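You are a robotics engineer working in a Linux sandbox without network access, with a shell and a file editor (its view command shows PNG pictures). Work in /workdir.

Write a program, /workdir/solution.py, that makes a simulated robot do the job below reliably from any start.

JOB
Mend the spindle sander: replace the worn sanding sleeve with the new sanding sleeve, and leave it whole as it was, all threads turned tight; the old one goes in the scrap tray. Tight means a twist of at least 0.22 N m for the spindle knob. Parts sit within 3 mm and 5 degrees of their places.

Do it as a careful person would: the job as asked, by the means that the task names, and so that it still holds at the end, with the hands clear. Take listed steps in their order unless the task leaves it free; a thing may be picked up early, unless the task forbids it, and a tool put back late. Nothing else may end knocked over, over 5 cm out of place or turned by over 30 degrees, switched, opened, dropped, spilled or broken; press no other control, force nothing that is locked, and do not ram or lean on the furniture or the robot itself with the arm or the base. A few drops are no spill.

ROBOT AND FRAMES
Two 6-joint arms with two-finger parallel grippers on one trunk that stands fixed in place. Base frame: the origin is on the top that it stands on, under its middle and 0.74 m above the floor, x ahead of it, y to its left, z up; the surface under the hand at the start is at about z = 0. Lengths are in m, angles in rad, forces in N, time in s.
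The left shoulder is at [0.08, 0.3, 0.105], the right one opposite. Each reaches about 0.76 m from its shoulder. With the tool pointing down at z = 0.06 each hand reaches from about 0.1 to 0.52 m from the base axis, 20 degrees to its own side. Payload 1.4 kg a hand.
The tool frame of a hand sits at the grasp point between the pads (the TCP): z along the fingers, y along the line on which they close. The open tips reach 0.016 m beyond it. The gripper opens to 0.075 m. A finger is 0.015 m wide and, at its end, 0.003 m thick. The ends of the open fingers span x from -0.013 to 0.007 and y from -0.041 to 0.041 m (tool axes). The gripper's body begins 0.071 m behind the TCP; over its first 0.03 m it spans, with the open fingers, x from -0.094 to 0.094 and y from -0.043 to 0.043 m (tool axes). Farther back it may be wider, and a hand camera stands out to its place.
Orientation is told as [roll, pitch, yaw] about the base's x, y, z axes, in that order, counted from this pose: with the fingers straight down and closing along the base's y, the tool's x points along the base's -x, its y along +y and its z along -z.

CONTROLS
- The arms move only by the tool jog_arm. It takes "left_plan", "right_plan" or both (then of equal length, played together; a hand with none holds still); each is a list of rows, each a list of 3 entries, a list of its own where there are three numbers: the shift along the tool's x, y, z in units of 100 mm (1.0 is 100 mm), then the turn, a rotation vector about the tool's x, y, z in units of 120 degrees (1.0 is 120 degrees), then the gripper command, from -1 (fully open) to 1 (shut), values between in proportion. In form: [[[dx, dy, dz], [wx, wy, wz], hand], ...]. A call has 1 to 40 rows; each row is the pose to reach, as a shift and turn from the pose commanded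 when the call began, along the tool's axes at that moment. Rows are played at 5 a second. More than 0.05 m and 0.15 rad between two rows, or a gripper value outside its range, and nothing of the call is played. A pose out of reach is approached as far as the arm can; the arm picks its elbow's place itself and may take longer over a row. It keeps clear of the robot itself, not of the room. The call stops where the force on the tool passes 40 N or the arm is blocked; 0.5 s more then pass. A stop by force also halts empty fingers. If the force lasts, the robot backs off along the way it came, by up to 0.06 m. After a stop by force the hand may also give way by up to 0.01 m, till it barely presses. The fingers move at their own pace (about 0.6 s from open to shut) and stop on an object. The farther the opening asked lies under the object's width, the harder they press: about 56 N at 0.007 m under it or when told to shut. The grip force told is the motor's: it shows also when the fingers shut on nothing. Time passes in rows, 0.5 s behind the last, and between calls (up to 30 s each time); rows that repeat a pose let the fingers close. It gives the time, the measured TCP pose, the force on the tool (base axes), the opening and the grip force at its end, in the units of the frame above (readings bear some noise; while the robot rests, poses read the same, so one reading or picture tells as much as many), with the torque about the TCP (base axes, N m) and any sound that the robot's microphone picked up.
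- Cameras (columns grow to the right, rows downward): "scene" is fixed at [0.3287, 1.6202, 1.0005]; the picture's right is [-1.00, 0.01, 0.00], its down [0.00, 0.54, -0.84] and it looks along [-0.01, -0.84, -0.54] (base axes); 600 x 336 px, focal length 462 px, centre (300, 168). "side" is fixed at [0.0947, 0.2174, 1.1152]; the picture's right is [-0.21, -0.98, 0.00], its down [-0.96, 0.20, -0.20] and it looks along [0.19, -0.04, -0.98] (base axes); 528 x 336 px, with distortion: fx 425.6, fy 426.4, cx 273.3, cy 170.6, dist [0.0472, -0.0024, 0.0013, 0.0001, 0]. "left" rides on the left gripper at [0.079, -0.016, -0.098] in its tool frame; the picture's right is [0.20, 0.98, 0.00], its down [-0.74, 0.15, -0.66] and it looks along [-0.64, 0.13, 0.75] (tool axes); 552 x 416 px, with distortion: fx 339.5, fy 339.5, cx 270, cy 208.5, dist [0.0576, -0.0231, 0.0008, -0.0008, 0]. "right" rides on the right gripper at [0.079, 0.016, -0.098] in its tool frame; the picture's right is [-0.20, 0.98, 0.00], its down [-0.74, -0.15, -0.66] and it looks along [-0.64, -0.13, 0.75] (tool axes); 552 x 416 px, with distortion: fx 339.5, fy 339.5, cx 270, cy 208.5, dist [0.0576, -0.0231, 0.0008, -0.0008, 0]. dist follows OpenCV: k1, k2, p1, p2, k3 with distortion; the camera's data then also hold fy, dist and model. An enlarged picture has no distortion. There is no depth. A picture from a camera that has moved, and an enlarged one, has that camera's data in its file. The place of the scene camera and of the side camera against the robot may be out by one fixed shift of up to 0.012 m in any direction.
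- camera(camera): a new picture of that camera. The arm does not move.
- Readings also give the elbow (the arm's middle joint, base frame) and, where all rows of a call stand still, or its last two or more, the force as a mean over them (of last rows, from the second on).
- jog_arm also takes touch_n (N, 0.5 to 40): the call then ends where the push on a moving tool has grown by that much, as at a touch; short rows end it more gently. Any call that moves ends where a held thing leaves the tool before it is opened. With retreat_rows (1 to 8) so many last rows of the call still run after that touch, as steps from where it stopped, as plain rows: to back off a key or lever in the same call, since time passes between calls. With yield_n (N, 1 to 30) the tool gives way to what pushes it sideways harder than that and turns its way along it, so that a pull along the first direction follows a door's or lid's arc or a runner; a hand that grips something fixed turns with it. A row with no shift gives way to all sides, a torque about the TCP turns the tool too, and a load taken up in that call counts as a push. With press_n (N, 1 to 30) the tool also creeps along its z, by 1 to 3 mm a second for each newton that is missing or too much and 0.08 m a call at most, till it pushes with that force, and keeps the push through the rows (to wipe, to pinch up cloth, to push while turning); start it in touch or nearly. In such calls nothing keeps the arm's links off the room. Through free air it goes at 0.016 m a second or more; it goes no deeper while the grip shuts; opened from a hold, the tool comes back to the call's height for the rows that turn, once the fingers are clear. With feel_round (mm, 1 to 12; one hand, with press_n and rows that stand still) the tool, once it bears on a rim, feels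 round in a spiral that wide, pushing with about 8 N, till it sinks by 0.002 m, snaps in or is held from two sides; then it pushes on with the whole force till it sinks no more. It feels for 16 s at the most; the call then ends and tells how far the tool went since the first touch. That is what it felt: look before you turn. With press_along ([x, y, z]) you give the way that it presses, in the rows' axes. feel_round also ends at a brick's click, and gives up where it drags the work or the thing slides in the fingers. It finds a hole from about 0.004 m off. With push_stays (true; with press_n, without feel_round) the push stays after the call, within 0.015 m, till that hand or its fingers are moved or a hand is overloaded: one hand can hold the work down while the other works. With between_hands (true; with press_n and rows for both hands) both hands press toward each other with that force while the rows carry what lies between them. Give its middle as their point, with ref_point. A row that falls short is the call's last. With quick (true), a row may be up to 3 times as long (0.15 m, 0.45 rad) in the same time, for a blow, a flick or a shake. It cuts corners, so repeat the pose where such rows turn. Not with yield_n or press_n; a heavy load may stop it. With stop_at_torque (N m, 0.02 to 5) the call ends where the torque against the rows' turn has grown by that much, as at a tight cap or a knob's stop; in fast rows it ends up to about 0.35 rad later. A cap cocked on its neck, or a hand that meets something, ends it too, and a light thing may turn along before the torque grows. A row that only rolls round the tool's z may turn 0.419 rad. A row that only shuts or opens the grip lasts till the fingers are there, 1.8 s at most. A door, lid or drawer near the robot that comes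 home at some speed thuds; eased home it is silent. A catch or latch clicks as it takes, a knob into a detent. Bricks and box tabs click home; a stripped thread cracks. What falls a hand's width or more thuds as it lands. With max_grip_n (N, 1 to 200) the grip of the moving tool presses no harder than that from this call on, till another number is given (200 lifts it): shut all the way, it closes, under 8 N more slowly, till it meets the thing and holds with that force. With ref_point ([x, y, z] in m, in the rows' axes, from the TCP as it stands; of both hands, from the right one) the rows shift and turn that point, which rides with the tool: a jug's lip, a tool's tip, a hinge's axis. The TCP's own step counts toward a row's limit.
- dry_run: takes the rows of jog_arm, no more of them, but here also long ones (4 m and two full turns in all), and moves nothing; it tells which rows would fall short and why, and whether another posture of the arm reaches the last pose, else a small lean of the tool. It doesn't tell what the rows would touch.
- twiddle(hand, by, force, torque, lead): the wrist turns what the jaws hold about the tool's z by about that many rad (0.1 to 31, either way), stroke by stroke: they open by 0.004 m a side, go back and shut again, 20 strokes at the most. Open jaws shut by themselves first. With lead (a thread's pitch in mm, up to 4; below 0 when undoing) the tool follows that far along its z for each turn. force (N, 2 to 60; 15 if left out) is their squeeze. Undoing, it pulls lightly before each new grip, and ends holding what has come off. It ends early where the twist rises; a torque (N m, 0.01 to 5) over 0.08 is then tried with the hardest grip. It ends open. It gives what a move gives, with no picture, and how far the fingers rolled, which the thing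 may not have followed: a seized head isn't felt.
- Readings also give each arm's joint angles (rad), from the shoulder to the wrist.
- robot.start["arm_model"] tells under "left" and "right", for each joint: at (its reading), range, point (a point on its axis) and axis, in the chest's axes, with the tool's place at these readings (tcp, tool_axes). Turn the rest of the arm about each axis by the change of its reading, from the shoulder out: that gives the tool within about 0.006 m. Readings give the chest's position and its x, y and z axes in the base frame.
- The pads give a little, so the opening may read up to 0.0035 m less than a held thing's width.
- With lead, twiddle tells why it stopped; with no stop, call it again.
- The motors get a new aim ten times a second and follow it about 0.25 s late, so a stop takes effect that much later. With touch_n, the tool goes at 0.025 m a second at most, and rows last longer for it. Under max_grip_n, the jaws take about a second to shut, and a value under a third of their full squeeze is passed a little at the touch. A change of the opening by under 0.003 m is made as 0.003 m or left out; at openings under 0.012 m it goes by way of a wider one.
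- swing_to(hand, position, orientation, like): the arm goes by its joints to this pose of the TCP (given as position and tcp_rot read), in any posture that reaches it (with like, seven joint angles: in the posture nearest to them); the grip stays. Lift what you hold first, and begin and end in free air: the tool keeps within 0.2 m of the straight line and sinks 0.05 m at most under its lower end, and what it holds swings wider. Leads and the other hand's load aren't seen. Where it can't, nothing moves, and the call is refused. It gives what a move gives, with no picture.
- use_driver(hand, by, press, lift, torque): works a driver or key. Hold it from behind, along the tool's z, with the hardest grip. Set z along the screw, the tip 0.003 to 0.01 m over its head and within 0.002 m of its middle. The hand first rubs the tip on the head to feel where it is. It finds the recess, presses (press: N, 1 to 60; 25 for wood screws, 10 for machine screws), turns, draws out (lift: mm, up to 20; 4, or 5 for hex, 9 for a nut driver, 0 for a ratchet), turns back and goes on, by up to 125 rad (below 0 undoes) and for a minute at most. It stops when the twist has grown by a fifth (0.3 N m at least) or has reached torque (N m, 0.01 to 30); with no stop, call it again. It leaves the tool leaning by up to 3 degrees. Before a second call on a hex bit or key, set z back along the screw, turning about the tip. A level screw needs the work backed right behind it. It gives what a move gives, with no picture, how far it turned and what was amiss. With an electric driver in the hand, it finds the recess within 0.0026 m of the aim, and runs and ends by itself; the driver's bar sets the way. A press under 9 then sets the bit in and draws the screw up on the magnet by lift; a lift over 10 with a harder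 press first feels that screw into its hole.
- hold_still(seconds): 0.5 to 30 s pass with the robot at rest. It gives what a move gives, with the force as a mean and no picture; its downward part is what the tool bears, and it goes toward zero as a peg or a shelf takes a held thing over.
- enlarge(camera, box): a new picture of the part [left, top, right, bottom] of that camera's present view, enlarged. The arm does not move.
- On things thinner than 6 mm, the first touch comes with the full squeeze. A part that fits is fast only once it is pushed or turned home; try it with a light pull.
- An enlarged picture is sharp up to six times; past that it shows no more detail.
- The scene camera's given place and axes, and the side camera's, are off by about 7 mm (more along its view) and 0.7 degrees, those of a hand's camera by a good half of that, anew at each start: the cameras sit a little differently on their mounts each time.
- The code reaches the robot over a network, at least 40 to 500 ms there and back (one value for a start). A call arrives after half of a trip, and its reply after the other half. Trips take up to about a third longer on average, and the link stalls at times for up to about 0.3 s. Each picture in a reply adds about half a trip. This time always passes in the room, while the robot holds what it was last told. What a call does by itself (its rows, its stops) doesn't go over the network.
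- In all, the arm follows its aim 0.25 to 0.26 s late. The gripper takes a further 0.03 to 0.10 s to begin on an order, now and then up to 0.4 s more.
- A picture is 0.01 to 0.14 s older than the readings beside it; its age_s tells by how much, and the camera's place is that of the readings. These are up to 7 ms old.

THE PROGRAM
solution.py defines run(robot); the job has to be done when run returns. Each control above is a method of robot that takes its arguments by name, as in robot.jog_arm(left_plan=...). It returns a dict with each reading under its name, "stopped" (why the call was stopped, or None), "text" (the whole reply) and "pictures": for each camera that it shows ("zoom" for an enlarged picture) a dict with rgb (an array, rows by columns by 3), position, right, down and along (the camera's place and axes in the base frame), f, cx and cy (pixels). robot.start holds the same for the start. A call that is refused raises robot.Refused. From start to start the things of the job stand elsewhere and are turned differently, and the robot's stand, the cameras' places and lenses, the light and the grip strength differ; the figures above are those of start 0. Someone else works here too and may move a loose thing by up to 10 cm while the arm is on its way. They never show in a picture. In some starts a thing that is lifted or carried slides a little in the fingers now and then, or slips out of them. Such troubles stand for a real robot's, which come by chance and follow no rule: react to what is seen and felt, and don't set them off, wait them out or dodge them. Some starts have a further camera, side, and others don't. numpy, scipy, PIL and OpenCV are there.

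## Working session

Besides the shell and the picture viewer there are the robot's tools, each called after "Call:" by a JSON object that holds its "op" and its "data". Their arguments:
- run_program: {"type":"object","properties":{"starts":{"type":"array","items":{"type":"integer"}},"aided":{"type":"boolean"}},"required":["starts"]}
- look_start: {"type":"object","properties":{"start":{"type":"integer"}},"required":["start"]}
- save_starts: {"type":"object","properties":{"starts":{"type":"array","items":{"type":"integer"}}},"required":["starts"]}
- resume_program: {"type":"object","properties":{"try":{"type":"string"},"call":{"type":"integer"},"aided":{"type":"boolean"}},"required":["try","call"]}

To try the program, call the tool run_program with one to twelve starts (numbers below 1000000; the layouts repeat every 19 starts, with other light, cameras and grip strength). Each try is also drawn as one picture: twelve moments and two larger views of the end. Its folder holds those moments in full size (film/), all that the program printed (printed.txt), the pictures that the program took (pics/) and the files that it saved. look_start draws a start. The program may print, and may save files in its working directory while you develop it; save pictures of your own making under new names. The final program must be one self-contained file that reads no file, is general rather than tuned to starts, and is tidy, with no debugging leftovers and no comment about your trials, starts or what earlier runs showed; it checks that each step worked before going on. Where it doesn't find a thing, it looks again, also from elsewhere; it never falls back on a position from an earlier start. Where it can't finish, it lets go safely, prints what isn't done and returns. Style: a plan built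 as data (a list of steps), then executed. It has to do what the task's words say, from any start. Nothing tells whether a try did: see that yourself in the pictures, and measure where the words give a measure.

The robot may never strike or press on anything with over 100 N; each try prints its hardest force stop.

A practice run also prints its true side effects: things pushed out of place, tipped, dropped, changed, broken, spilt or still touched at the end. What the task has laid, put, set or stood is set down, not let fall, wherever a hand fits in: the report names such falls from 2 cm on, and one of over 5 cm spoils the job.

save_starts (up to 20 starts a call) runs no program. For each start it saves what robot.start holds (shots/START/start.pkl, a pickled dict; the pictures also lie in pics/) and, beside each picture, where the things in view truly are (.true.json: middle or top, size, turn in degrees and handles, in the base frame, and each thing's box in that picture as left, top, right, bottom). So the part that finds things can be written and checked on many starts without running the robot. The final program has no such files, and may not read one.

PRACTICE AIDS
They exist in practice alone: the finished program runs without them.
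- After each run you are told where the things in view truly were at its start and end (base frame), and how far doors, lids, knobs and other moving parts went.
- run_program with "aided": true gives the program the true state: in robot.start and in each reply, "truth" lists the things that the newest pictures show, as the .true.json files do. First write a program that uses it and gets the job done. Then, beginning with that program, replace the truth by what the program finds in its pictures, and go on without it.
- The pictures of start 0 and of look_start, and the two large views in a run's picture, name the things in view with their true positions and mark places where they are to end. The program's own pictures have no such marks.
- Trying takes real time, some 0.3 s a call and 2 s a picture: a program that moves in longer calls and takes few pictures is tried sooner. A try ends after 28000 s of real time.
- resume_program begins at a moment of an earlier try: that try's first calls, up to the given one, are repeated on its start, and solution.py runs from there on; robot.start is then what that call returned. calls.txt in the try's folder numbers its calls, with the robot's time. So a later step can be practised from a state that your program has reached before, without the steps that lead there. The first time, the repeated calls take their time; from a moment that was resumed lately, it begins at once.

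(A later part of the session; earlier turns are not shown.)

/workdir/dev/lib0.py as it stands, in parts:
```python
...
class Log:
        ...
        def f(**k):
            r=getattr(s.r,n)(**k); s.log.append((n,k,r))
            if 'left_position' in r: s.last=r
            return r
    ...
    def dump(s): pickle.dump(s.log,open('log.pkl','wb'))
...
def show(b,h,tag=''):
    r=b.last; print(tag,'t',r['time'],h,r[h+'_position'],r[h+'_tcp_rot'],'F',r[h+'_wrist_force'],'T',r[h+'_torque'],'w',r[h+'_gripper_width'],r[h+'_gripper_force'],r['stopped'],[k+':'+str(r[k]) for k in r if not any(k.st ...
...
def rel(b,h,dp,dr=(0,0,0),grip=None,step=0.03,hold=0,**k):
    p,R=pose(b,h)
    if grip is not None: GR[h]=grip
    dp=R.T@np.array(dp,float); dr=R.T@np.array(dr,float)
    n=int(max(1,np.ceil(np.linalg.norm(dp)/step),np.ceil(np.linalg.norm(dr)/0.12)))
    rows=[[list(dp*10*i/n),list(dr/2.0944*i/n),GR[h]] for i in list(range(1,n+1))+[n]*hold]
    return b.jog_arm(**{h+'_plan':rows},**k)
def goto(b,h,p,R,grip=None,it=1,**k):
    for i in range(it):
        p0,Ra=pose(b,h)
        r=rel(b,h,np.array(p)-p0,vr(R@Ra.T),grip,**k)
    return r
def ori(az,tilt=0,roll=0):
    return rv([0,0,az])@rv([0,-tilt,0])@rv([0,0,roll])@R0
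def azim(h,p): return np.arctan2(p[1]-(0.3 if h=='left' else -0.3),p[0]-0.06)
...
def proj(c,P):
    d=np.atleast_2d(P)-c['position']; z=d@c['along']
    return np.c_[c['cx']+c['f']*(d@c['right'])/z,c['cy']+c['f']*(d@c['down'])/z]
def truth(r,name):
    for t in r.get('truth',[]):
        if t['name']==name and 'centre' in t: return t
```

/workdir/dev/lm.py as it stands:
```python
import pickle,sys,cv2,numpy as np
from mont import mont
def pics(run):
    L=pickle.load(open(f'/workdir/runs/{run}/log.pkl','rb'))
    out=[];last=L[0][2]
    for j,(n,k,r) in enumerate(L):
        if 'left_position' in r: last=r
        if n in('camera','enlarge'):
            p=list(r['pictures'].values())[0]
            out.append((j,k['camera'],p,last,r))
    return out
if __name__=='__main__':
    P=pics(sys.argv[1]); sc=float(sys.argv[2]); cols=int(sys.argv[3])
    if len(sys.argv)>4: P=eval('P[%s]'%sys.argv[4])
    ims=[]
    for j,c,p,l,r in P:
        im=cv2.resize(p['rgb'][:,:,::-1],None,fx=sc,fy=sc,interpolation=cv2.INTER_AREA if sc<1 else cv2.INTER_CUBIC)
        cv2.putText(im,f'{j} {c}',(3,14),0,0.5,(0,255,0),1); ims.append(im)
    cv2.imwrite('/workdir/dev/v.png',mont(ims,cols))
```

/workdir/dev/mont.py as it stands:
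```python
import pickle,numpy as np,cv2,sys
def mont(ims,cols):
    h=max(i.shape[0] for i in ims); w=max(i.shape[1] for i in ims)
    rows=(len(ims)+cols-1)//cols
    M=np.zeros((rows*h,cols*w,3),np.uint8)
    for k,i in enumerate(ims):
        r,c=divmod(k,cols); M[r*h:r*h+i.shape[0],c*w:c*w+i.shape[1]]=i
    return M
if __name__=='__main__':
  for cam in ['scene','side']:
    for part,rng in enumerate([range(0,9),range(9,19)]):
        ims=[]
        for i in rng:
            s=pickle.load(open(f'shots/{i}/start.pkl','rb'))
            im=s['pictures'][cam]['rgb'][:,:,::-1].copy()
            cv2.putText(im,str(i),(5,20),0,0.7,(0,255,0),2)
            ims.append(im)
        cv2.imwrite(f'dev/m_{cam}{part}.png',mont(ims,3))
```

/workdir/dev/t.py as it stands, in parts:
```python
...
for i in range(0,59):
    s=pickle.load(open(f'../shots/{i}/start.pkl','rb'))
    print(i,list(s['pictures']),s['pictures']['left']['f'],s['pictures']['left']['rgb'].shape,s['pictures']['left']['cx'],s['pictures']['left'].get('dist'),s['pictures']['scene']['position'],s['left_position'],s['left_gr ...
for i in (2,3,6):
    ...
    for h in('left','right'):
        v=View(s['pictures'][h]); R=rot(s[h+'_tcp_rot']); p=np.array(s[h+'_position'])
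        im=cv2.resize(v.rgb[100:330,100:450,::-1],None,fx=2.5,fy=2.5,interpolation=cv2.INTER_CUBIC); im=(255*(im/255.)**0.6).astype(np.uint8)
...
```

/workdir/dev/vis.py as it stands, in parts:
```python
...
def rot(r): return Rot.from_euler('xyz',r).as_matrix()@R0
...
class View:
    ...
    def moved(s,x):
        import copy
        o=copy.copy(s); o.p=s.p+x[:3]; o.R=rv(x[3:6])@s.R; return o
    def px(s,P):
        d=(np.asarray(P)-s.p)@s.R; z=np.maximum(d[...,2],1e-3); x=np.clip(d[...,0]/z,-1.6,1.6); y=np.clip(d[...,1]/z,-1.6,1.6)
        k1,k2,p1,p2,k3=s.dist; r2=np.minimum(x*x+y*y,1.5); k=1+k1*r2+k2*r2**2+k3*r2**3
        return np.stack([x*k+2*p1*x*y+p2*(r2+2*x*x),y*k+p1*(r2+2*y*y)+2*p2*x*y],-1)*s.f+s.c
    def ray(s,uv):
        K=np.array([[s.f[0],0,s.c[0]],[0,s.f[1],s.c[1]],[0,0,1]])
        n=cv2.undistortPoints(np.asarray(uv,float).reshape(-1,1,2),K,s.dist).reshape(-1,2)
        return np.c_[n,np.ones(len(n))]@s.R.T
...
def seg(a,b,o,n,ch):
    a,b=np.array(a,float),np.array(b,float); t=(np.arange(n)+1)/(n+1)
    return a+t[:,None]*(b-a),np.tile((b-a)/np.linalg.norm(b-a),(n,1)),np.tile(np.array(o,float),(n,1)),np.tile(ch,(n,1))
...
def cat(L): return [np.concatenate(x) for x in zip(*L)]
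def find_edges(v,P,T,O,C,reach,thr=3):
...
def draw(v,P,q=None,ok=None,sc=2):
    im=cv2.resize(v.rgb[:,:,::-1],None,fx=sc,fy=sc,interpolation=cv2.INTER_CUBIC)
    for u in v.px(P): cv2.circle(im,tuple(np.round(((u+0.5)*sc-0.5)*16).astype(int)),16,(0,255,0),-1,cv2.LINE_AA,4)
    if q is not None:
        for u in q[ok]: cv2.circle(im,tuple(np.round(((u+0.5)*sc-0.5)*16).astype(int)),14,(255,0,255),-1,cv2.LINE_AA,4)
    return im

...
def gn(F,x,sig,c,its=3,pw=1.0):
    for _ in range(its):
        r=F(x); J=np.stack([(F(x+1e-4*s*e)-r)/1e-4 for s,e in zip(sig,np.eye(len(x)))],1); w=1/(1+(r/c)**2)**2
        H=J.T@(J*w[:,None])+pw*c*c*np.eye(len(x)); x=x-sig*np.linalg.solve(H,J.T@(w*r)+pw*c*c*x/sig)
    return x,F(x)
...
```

View /workdir/dev/v.png

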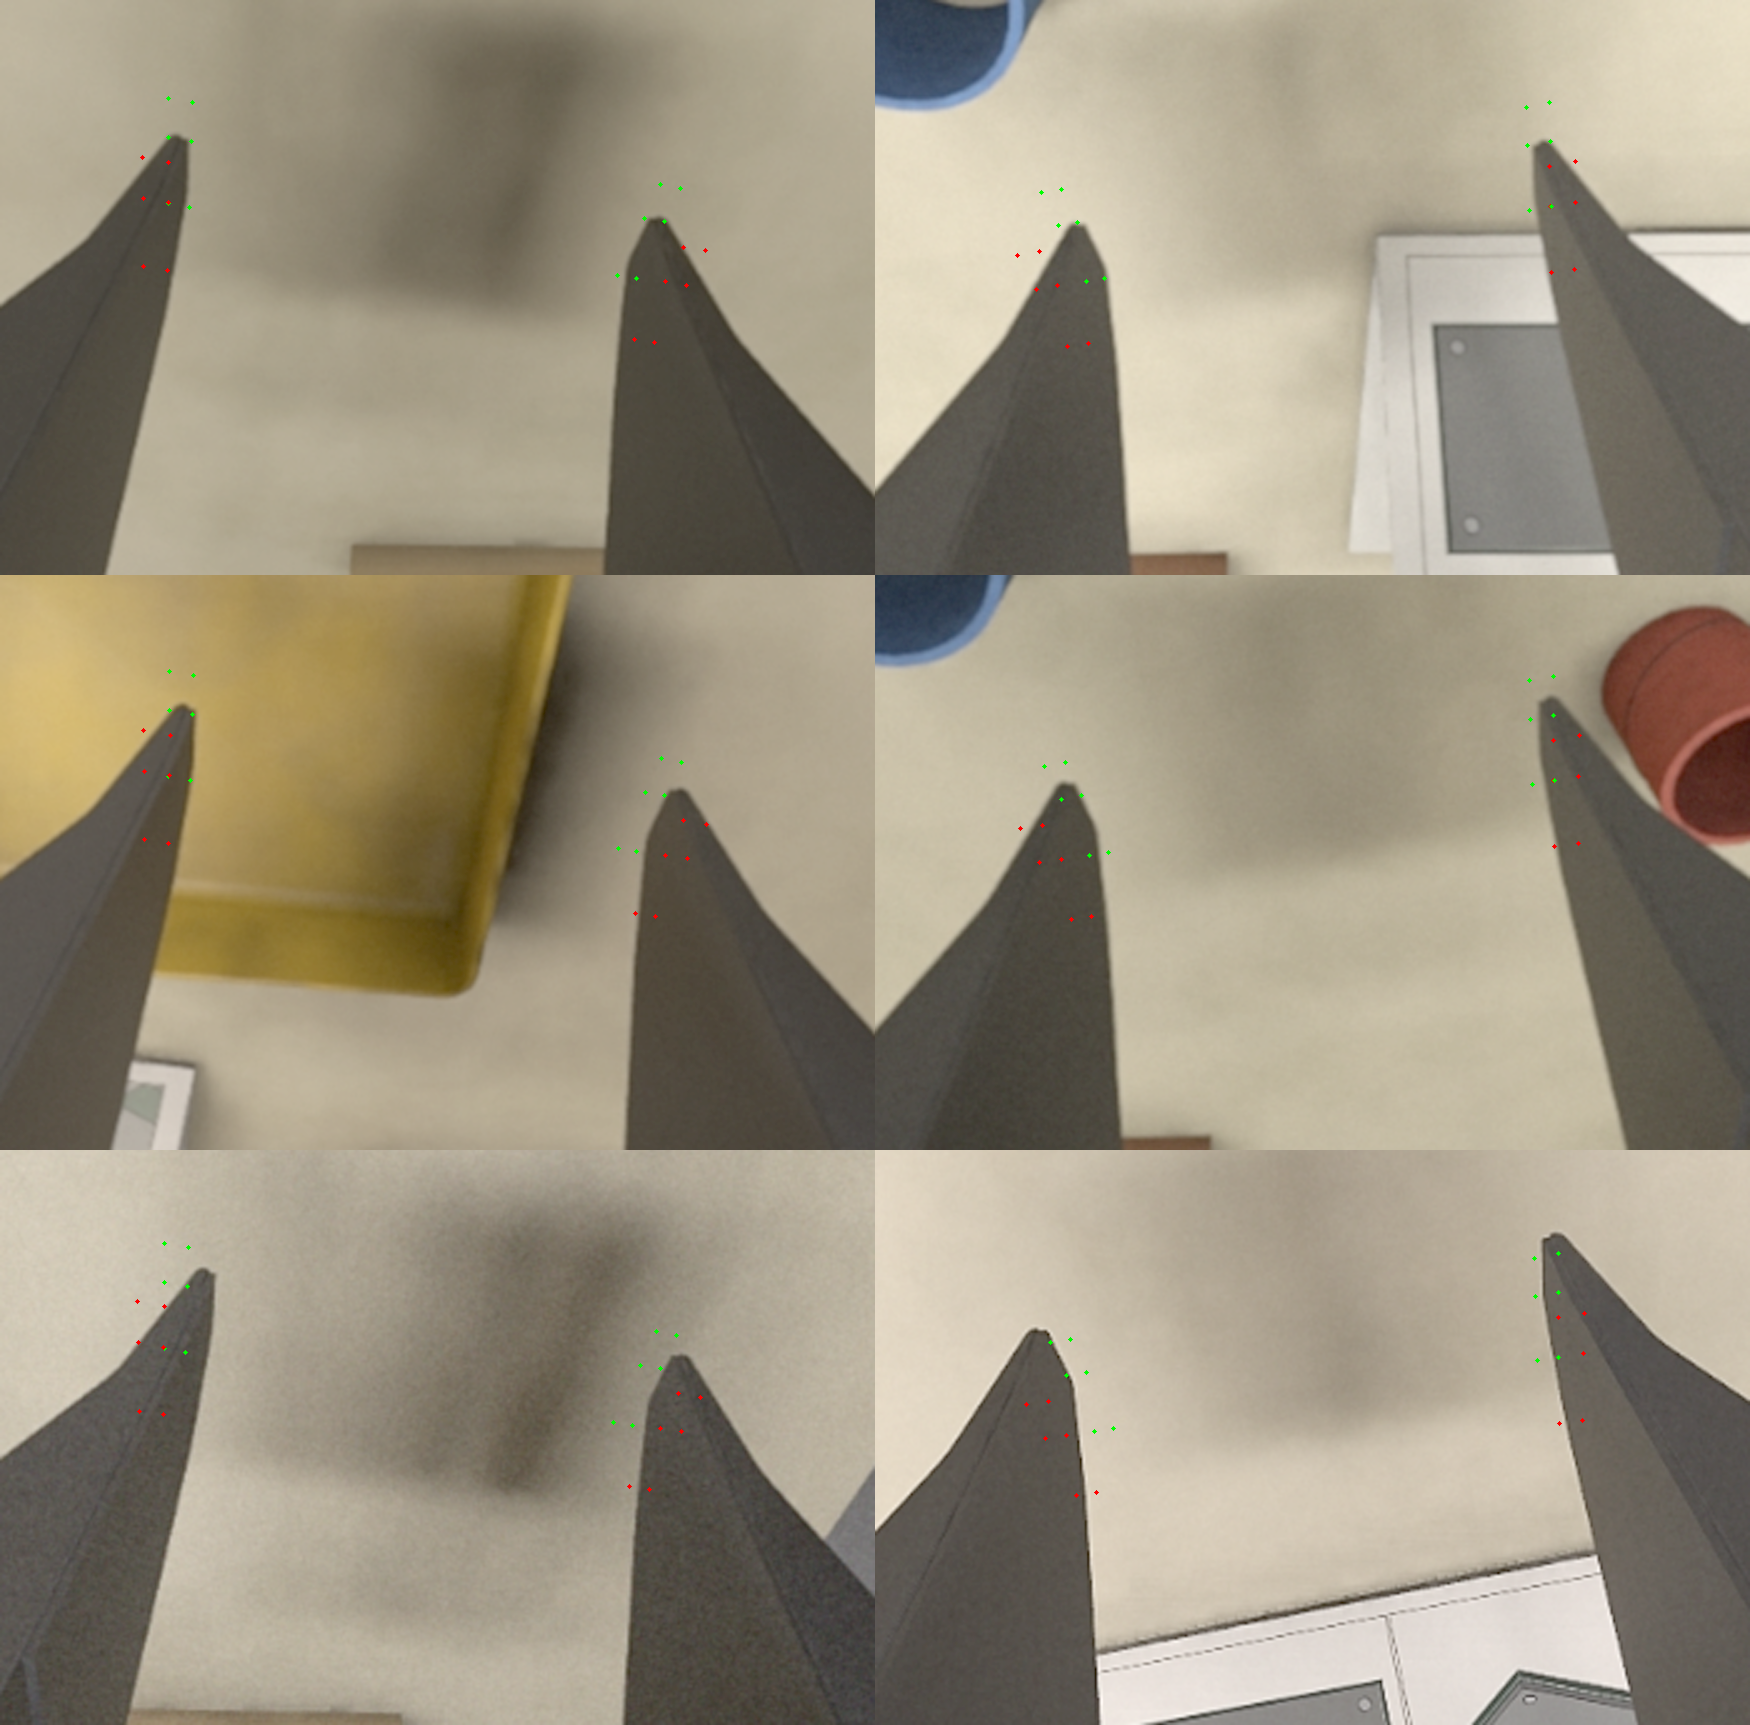

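```bash
cd /workdir/dev; cat > fing.py <<'E'
from vis import *; from lm import *
V=[]
for i in range(0,59):
    s=pickle.load(open(f'../shots/{i}/start.pkl','rb'))
    for h in('left','right'):
        v=View(s['pictures'][h]); R=rot(s[h+'_tcp_rot']); p=np.array(s[h+'_position'])
        v.p=np.array([0.0793,0.0163*(1 if h=='right' else -1),-0.0983]); v.R=R.T@v.R; V.append(v)
v=V[4]
def back(u,y):
    d=v.ray([np.array(u)/2.5+100-0.5])[0]; return v.p+d*(y-v.p[1])/d[1]
# vertices for the +y finger, from the outline in one picture
A=back((605,570),0.0375);A2=back((613,400),0.0375);B=back((628,262),0.0375);C=back((648,219),0.0375);D=back((664,218),0.0405)
def tri(u1,u2):
    d1=v.ray([np.array(u1)/2.5+99.5])[0]; d2=v.ray([np.array(u2)/2.5+99.5])[0]*[1,-1,1]; p2=v.p*[1,-1,1]
    t=np.linalg.lstsq(np.c_[d1,-d2],p2-v.p,rcond=None)[0]; return (v.p+t[0]*d1+p2+t[1]*d2)/2
E=tri((735,336),(87,240)); F=E+(tri((875,497),(0,305))-E)*0.7
F=back((850,468),E[1]+0.010)
X=np.array([A,A2,B,C,D,E,F]); print(X)
NS=[10,10,5,2,12,10]
def model(X):
    L=[]
    for sy in(1,-1):
        Y=X*[1,sy,1]
        for a,b,n in zip(Y[:-1],Y[1:],NS):
            t=b-a; o=np.cross(t,(a+b)/2-np.array([0.079,0,-0.098]))*sy; L.append(seg(a,b,o/np.linalg.norm(o),n,-LUM))
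    return cat(L)
sig=np.array([.003]*3+[.005]*3)
def fit(v,X,x=None):
    M=model(X); coarse=x is None
    if coarse: x=np.zeros(6)
    for reach in ((30,20,12,6,3) if coarse else (4,3)):
        q,n,ok,b=find_edges(v.moved(x),*M,reach,8)
        x,res=gn(lambda x:np.sum((v.moved(x).px(M[0][ok])-q[ok])*n[ok],1),x,sig,reach/3)
    return x,q,n,ok,res
xs=[None]*len(V); X0=X.copy()
for it in range(6):
    Fs=[fit(v,X,None if it in(0,3) else x) for v,x in zip(V,xs)]; xs=[f[0] for f in Fs]
    good=[i for i,f in enumerate(Fs) if (abs(f[4])<1.0).sum()>75]
    for inner in range(3):
        nk=X.size; H=np.eye(nk)*(0.3/0.004)**2; Bv=(X-X0).ravel()*(0.3/0.004)**2; st=[]; P=model(X)[0]; dP=[model(X+1e-6*e.reshape(X.shape))[0] for e in np.eye(nk)]
        for i in good:
            _,q,n,ok,_=Fs[i]; x=xs[i]; f=lambda x,P:np.sum((V[i].moved(x).px(P[ok])-q[ok])*n[ok],1)
            r=f(x,P); w=1/np.sqrt(1+(r/0.5)**2)
            A=np.stack([(f(x,p)-r)/1e-6 for p in dP],1)*w[:,None]; C=np.stack([(f(x+e*1e-6,P)-r)/1e-6 for e in np.eye(6)],1)*w[:,None]; r=r*w
            A=np.r_[A,np.zeros((6,nk))]; C=np.r_[C,np.diag(0.6/sig)]; r=np.r_[r,0.6*x/sig]
            Ci=np.linalg.pinv(C); A2=A-C@(Ci@A); r2=r-C@(Ci@r); H+=A2.T@A2; Bv+=A2.T@r2; st.append((i,Ci,A,r))
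        dx=-np.linalg.solve(H,Bv); X=X+dx.reshape(X.shape)
        for i,Ci,A,r in st: xs[i]=xs[i]-Ci@(r+A@dx)
    Z=np.array([xs[i] for i in good]); print(len(good),np.median(np.abs(np.concatenate([Fs[i][4] for i in good]))),'mean',Z.mean(0)*1e3,'std',Z.std(0)*1e3)
print(repr(X))
for i in (17,14,13): print(i,xs[i]*1e3)
print(np.round(Z[:,:3]*1e3,1)[:30].T)
pickle.dump(X,open('fing.pkl','wb'))
cv2.imwrite('v.png',mont([draw(V[i].moved(xs[i]),model(X)[0],Fs[i][1],Fs[i][3],2.5)[250:850,250:1150] for i in (0,1,12,13)],2))
E
time python3 fing.py
```

```text
[[-0.0383  0.0375 -0.0263]
 [-0.0232  0.0375 -0.0037]
 [-0.007   0.0375  0.0137]
 [ 0.0024  0.0375  0.0139]
 [ 0.0025  0.0405  0.0149]
 [ 0.003   0.0447 -0.0126]
 [ 0.0018  0.0547 -0.0325]]
118 0.2471978197444532 mean [-0.0721 -0.1221  0.0573 -0.4541 -0.0056  0.624 ] std [3.4624 2.6844 3.7777 3.2903 2.8411 3.3845]
118 0.08613208263864978 mean [-0.0703 -0.1209  0.0684 -0.4575 -0.0023  0.6353] std [3.4601 2.6975 3.7892 3.6312 3.3687 3.3337]
118 0.06556852384992944 mean [-0.0675 -0.1173  0.0764 -0.4447 -0.0001  0.6619] std [3.4698 2.6954 3.7867 3.6778 3.3784 3.3749]
118 0.06732423814082653 mean [-0.0648 -0.1155  0.0928 -0.4384  0.0045  0.6703] std [3.463  2.709  3.7746 3.5941 3.3003 3.3967]
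118 0.06624922788803603 mean [-0.0673 -0.1259  0.0718 -0.502  -0.0007  0.627 ] std [3.4656 2.6978 3.7883 3.6917 3.5402 3.4214]
118 0.06588642539067982 mean [-0.0668 -0.1168  0.0775 -0.4509  0.0004  0.6736] std [3.4676 2.6964 3.7852 3.6627 3.3778 3.4315]
array([[-0.0401,  0.0371, -0.0383],
       [-0.0103,  0.0351, -0.0054],
       [ 0.0015,  0.0351,  0.0076],
       [ 0.011 ,  0.0351,  0.0077],
       [ 0.0117,  0.0375,  0.0081],
       [ 0.0117,  0.042 , -0.0177],
       [ 0.0118,  0.0596, -0.0596]])
17 [-0.7407 -0.3952 -5.0754 -7.8842  6.8395  1.1294]
14 [ 3.688   1.7318  1.099  -2.6547 -1.4722 -5.8774]
13 [-5.5862 -1.2985  4.6924 -5.2482 -6.1644  4.6001]
[[-0.9 -0.4  8.2 -6.5  3.8  6.2  0.2  2.1  1.8 -5.  -0.6  2.4  1.9 -5.6  3.7 -3.8 -4.1 -0.7 -1.5 -0.9  0.2  1.9  1.8 -1.1  6.8 -0.6  7.1  3.2 -0.7  1.4]
 [-1.8  0.4  3.5  0.8  0.8 -1.7 -0.1 -1.7 -2.2 -1.8  3.3 -2.8 -2.2 -1.3  1.7 -3.6  5.7 -0.4  4.2 -1.8  2.6 -1.   2.5  0.2  3.7 -1.4  2.3 -3.5  0.8 -4.2]
 [ 1.3  1.1 -3.3  3.7  0.9 -1.9  3.3  0.7  3.7  4.6  1.  -5.  -1.   4.7  1.1  1.5  2.8 -5.1 -2.4 -2.  -2.5 -0.5 -7.1 -3.2 -2.5  2.8  1.2  1.2  0.3  6.9]]
real	0m9.261s
user	0m8.899s
sys	0m0.400s
```

View /workdir/dev/v.png

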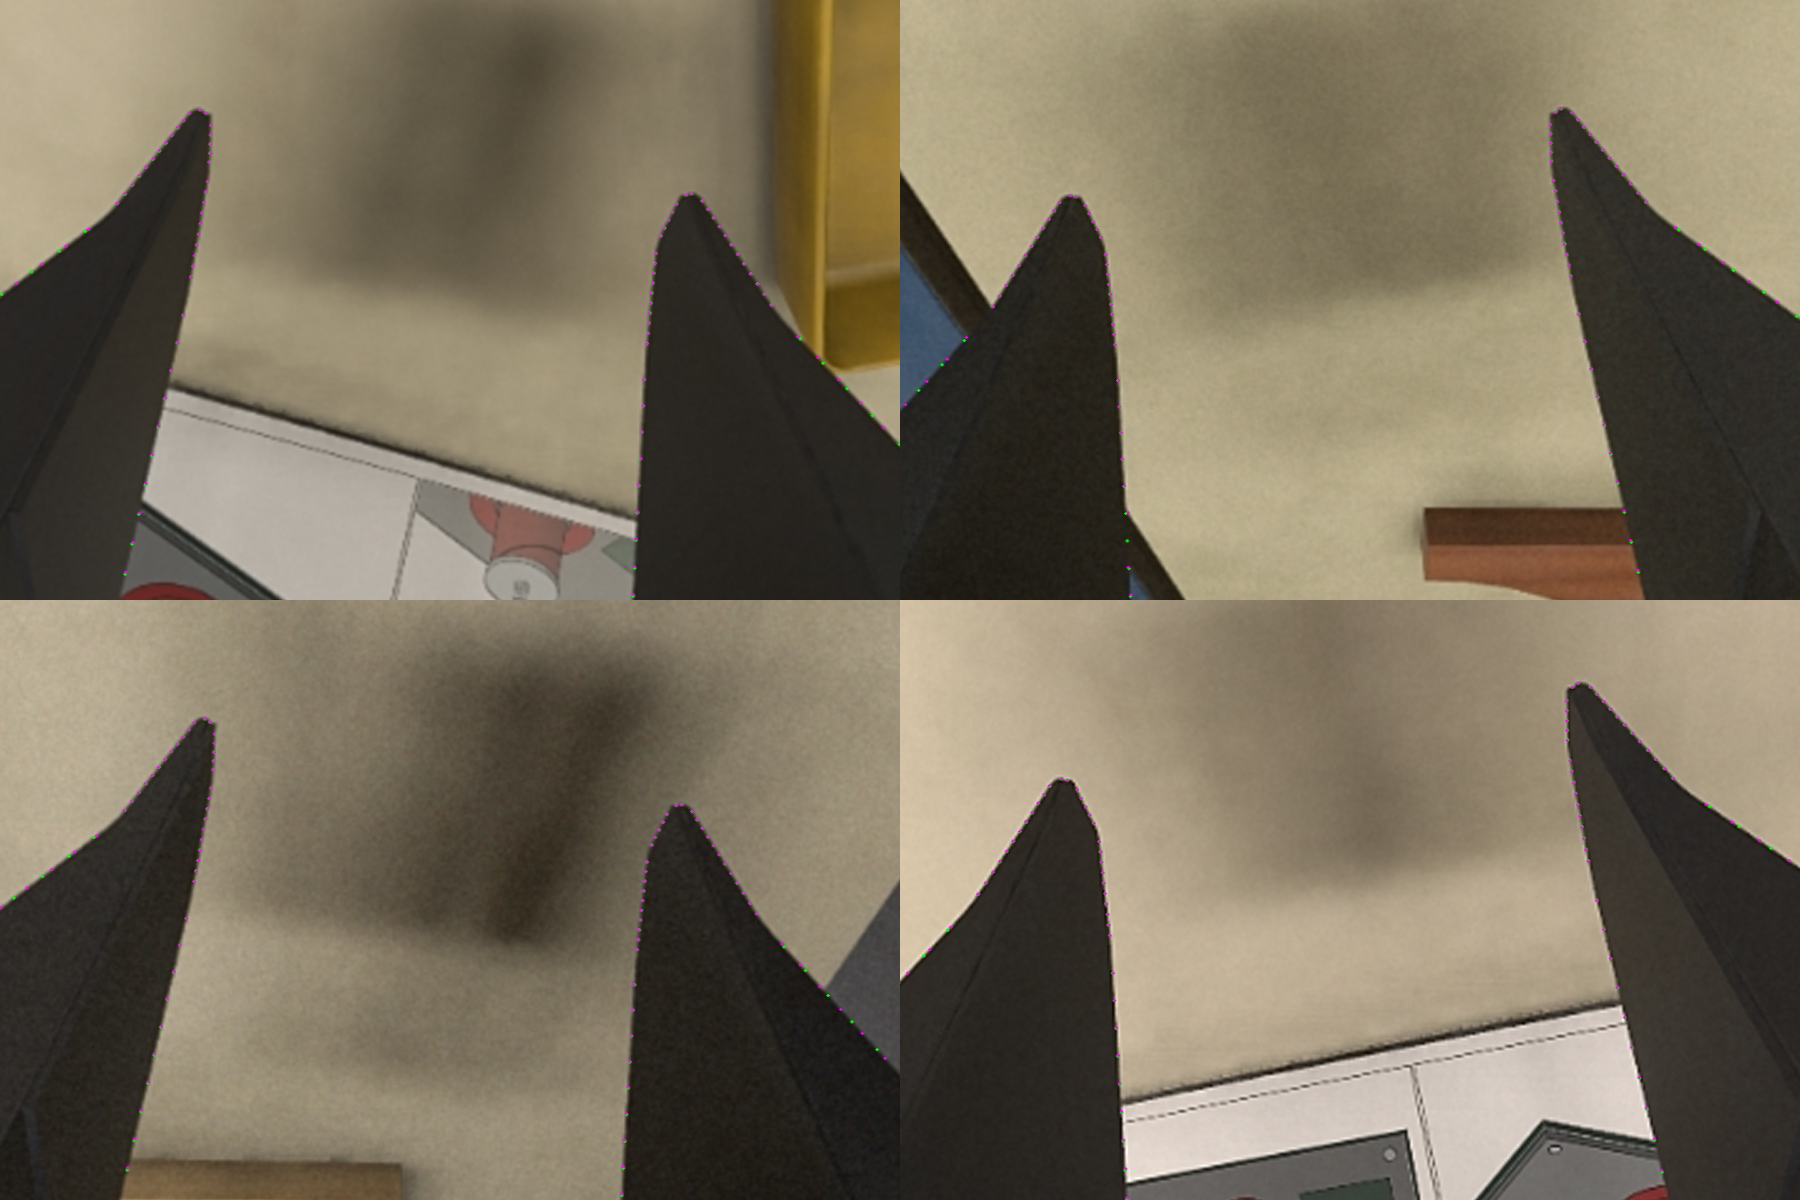

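```bash
cd /workdir; cat > dev/e3.py <<'E'
def run(robot):
    b=Log(robot)
    try:
        S=np.array(truth(b.start,'spindle knob')['centre'])*[1,1,0]
        h='right'; az=azim(h,S); u=np.array([np.cos(az),np.sin(az),0]); v=np.array([-u[1],u[0],0])
        rel(b,h,[0,0,0.02])
        goto(b,h,S-0.07*u+[0,0,0.14],ori(az))
        az2=azim('left',S); u2=np.array([np.cos(az2),np.sin(az2),0])
        goto(b,'left',S-0.13*u2+[0,0,0.12],ori(az2,0.35),it=1)
        for roll,gs in ((0,(-1,-0.5,0,0.5,1)),(-0.4,(-1,)),(0.5,(-1,0))):
            for g in gs:
                goto(b,h,S-0.07*u+[0,0,0.09 if g!=-1 or roll or len(b.log)>4 else 0.09],ori(az,0,roll),grip=g,hold=3); show(b,h)
                b.camera(camera=h); r=b.camera(camera='left')
                c=proj(r['pictures']['left'],S-0.07*u+[0,0,0.1])[0]; x0=int(np.clip(c[0]-110,0,330)); y0=int(np.clip(c[1]-83,0,250))
                b.enlarge(camera='left',box=[x0,y0,x0+220,y0+166])
    finally: b.dump()
E
cat dev/lib0.py dev/e3.py > solution.py
```

```text
(no output)
```

Call:
{"op": "run_program", "data": {"starts": [8], "aided": true}}

```text
start 8: the program ran to its end; ended at 24 s after 35 calls; force stops 0; side effects: none; picture: runs/007_start8/film.png
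truly, at the start (base frame, m): new sanding sleeve middle [0.231, -0.229, 0.025], turned 23.0 degrees; spindle washer middle [0.27, -0.035, 0.061], turned -90.0 degrees; spindle knob middle [0.27, -0.035, 0.077], turned -90.0 degrees; worn sanding sleeve middle [0.27, -0.035, 0.033], turned -90.0 degrees; scrap tray top [0.368, 0.218, 0.004], turned -84.0 degrees; wide sanding sleeve middle [0.36, -0.375, 0.025], turned -90.0 degrees; scrap tray middle [0.368, 0.218, 0.02], turned -84.0 degrees; maple shelf bracket middle [0.698, 0.383, 0.01], turned -82.0 degrees; cherry shelf bracket middle [0.694, -0.465, 0.01], turned -104.0 degrees; spindle sander leaflet middle [0.675, 0.019, 0.133], turned -86.0 degrees
truly, at the end (base frame, m): new sanding sleeve middle [0.231, -0.229, 0.025], turned 23.0 degrees; spindle washer middle [0.27, -0.035, 0.061], turned -90.0 degrees; spindle knob middle [0.27, -0.035, 0.077], turned -90.0 degrees; worn sanding sleeve middle [0.27, -0.035, 0.033], turned -90.0 degrees; scrap tray top [0.368, 0.218, 0.004], turned -84.0 degrees; scrap tray middle [0.368, 0.218, 0.02], turned -84.0 degrees; wide sanding sleeve middle [0.36, -0.375, 0.025], turned -90.0 degrees
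 t 7.8 right [0.2544, -0.0603, 0.0901] [0.002, -0.145, 0.852] F [-3.4, -2.5, -0.6] T [-0.04, 0.08, 0.04] w 0.0749 0.0 None []
 t 10.2 right [0.2324, -0.0851, 0.0876] [-0.011, -0.014, 0.879] F [0.5, 1.1, 0.9] T [0.03, -0.01, 0.01] w 0.0561 0.0 None []
 t 12.3 right [0.2255, -0.0903, 0.0894] [0.0, 0.003, 0.899] F [0.4, 0.8, -0.2] T [0.01, 0.02, -0.02] w 0.038 0.0 None []
 t 14.3 right [0.2258, -0.0906, 0.0905] [0.0, 0.003, 0.902] F [-0.4, -0.5, -1.7] T [0.02, -0.03, -0.05] w 0.0191 0.1 None []
 t 16.4 right [0.2267, -0.0904, 0.091] [0.0, 0.004, 0.901] F [-0.6, -1.0, -1.1] T [0.0, 0.03, -0.01] w 0.0 43.0 None []
 t 19.1 right [0.2264, -0.0895, 0.0894] [0.004, -0.005, 0.506] F [0.2, -0.1, -0.6] T [-0.03, -0.03, 0.02] w 0.0749 0.1 None []
 t 21.8 right [0.23, -0.0896, 0.0901] [0.0, -0.005, 1.204] F [-0.6, -3.1, -0.4] T [-0.01, 0.01, -0.08] w 0.0749 0.0 None ['right hand out of reach, approached as far as the arm can:row 7 (row 7: the arm would meet the other arm; short by 0.0 m and 0.07 rad)']
 t 23.8 right [0.2296, -0.0899, 0.0898] [0.0, -0.004, 1.202] F [1.4, -0.2, -0.2] T [-0.03, -0.01, 0.0] w 0.038 0.0 None ['right hand out of reach, approached as far as the arm can:row 1 (row 1: the arm would meet the other arm; short by 0.002 m and 0.105 rad)']
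```

```bash
cd /workdir/dev; python3 lm.py 005_start8 0.6 6
```

```text
Traceback (most recent call last):
  File "/workdir/dev/lm.py", line 13, in <module>
    P=pics(sys.argv[1]); sc=float(sys.argv[2]); cols=int(sys.argv[3])
  File "/workdir/dev/lm.py", line 4, in pics
    L=pickle.load(open(f'/workdir/runs/{run}/log.pkl','rb'))
                  ~~~~^^^^^^^^^^^^^^^^^^^^^^^^^^^^^^^^^^^^^
FileNotFoundError: [Errno 2] No such file or directory: '/workdir/runs/005_start8/log.pkl'
```

View /workdir/dev/v.png

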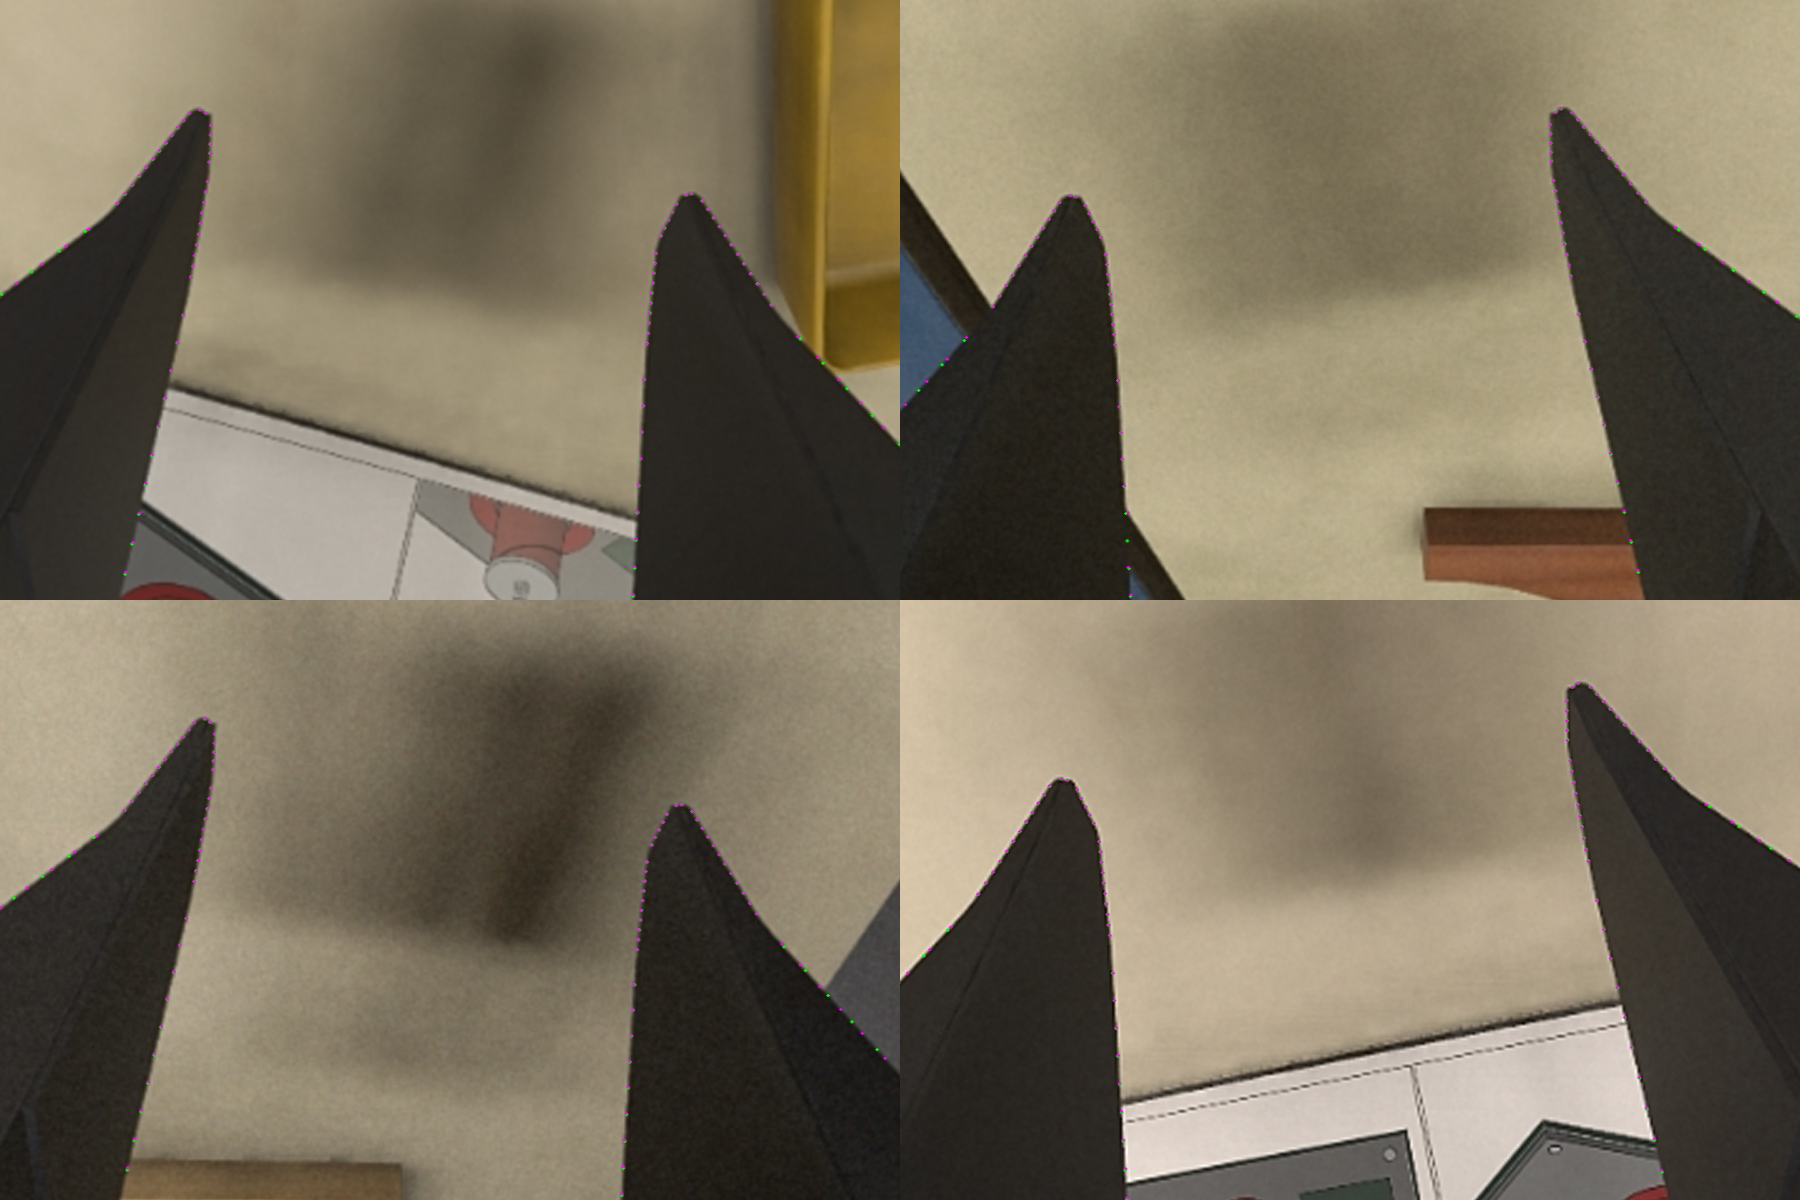

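```bash
cd /workdir/dev; python3 lm.py 007_start8 0.6 6; python3 -c "
import pickle,numpy as np
L=pickle.load(open('../runs/007_start8/log.pkl','rb'))
for n,k,r in L[:9]:
    if 'left_position' in r: print(n,{a:np.round(np.r_[b[-1][0],b[-1][1]],3) for a,b in k.items()},r['time'],'R',r['right_position'],r['right_tcp_rot'],r['right_joint angles'],r['right_wrist_force'],'L',r['left_position'],r['left_tcp_rot'],r['left_wrist_force'],r['stopped'],[l for l in r['text'].split('\n') if not l.startswith(('left_','right_','chest','time'))])
"
```

```text
start {} 0.0 R [0.397, -0.2969, 0.1246] [0.001, 0.031, -0.009] [0.007, 0.459, 0.0, 1.265, 1.447, 1.569, 0.016] [0.7, 0.4, 0.0] L [0.3966, 0.2971, 0.117] [-0.003, 0.026, 0.002] [0.4, 0.5, 0.4] None []
jog_arm {'right_plan': array([ 0.006,  0.   , -0.2  ,  0.   ,  0.   ,  0.   ])} 0.8 R [0.3962, -0.2957, 0.1454] [0.002, 0.026, -0.007] [0.009, 0.464, 0.0, 1.175, 1.531, 1.569, 0.016] [-3.7, -0.8, -3.7] L [0.3966, 0.297, 0.117] [-0.003, 0.026, 0.0] [0.6, 0.4, -0.6] None ["right joints allow a turn about the tool's z of: [2.094, -2.094]"]
jog_arm {'right_plan': array([ 1.709,  2.046,  0.103,  0.007, -0.011, -0.433])} 3.3 R [0.2263, -0.0924, 0.1381] [0.009, 0.005, 0.899] [0.89, 0.15, 0.0, 1.613, 1.384, 1.562, -0.009] [-3.1, -3.2, -2.0] L [0.3966, 0.2969, 0.117] [-0.003, 0.026, 0.0] [0.8, 0.0, -0.1] None ["right joints allow a turn about the tool's z of: [2.094, -2.094]"]
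jog_arm {'left_plan': array([ 1.957, -2.217,  0.028,  0.077, -0.163,  0.479])} 5.9 R [0.2025, -0.1193, 0.148] [0.023, 0.159, 0.967] [0.904, 0.15, 0.0, 1.613, 1.539, 1.559, -0.061] [-7.8, -6.6, 0.7] L [0.217, 0.0972, 0.1188] [0.087, -0.316, -0.925] [6.2, 8.3, -2.7] None ["left joints allow a turn about the tool's z of: [2.094, -2.094]"]
jog_arm {'right_plan': array([-0.466, -0.042,  0.512,  0.008, -0.076,  0.031])} 7.8 R [0.2544, -0.0603, 0.0901] [0.002, -0.145, 0.852] [0.887, 0.178, 0.0, 1.754, 1.063, 1.574, 0.035] [-3.4, -2.5, -0.6] L [0.1977, 0.0817, 0.114] [0.005, -0.309, -0.998] [-0.4, 0.7, -3.1] None ["right joints allow a turn about the tool's z of: [2.094, -0.175]"]
jog_arm {'right_plan': array([ 0.402,  0.015, -0.058, -0.001,  0.069, -0.023])} 10.2 R [0.2324, -0.0851, 0.0876] [-0.011, -0.014, 0.879] [0.899, 0.178, 0.0, 1.778, 1.173, 1.581, 0.019] [0.5, 1.1, 0.9] L [0.1977, 0.0814, 0.1143] [0.005, -0.311, -0.998] [0.0, -0.1, -2.2] None ["right joints allow a turn about the tool's z of: [2.094, -0.175]"]
```

View /workdir/dev/v.png

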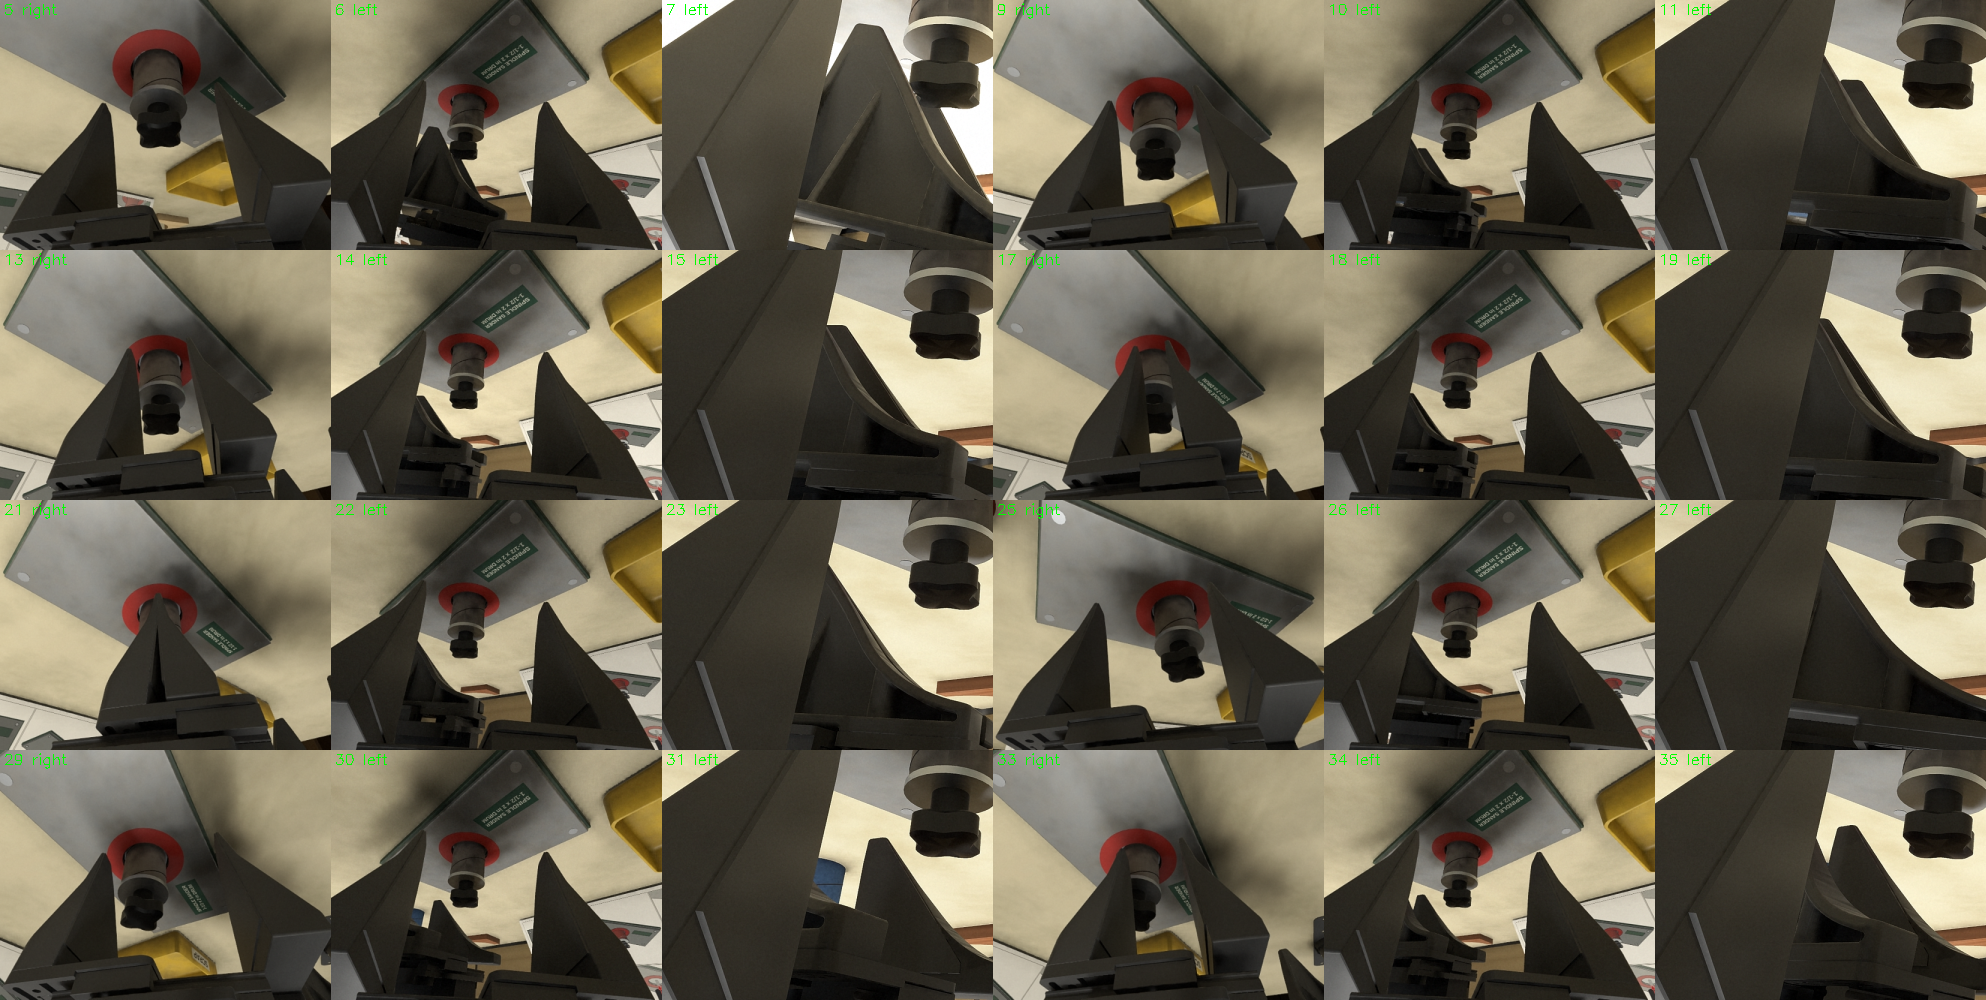

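```bash
cd /workdir/dev; cat > fing2.py <<'E'
from vis import *; from lm import *
X=pickle.load(open('fing.pkl','rb'))
NS=[10,10,5,2,12,10]
def model(X,dy=(0,0)):
    L=[]
    for sy,d in zip((1,-1),dy):
        Y=(X+[0,d,0])*[1,sy,1]
        for a,b,n in zip(Y[:-1],Y[1:],NS):
            t=b-a; o=np.cross(t,(a+b)/2-np.array([0.079,0,-0.098]))*sy; L.append(seg(a,b,o/np.linalg.norm(o),n,-LUM))
    return cat(L)
sig=np.array([.003]*3+[.005]*3)
P=[p for p in pics('007_start8') if p[1]=='right']; x=np.zeros(6); ims=[]
for k,(j,c,p,l,r) in enumerate(P):
    v=View(p); R=rot(l['right_tcp_rot']); v.p=np.array([0.0793,0.0163,-0.0983]); v.R=R.T@v.R; w=l['right_gripper_width']
    if k==0:
        M=model(X)
        for reach in (30,20,12,6,3):
            q,n,ok,b=find_edges(v.moved(x),*M,reach,8)
            x,res=gn(lambda x:np.sum((v.moved(x).px(M[0][ok])-q[ok])*n[ok],1),x,sig,reach/3)
        print(x)
    v=v.moved(x); d0=(w-0.075)/2*0.95; d=np.zeros(2)
    for reach in (8,5,3):
        q,n,ok,b=find_edges(v,*model(X,d0+d),reach,5)
        d,res=gn(lambda d:np.sum((v.px(model(X,d0+d)[0][ok])-q[ok])*n[ok],1),d,np.ones(2)*0.01,reach/3)
    print(j,w,(w-0.075)/2,d0+d,(d0+d).mean()/((w-0.075)/2),np.median(abs(res)))
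    ims.append(draw(v,model(X,d0+d)[0],q,ok,2.5)[250:850,250:1150])
cv2.imwrite('v.png',mont(ims[:6],2))
E
python3 fing2.py
```

```text
[-0.0007  0.0001 -0.005  -0.008   0.0043  0.0031]
5 0.0749 -5.000000000000143e-05 [-0. -0.] 0.05853771811497588 0.10679148220447574
9 0.0561 -0.00945 [-0.0087 -0.0092] 0.9450911458596796 0.14170773909645523
13 0.038 -0.0185 [-0.0172 -0.0175] 0.9379066015788157 0.21688951335192322
17 0.0191 -0.02795 [-0.0263 -0.0263] 0.9414904786273764 0.12955513643819444
21 0.0 -0.0375 [-0.0358 -0.0365] 0.9635865671353916 0.35235231244354887
25 0.0749 -5.000000000000143e-05 [-0.     -0.0002] 2.269540386942808 0.2542777687109645
29 0.0749 -5.000000000000143e-05 [-0.     -0.0001] 1.387694624128153 0.2144407527082841
33 0.038 -0.0185 [-0.0171 -0.0177] 0.9419216953942875 0.27919100325603163
```

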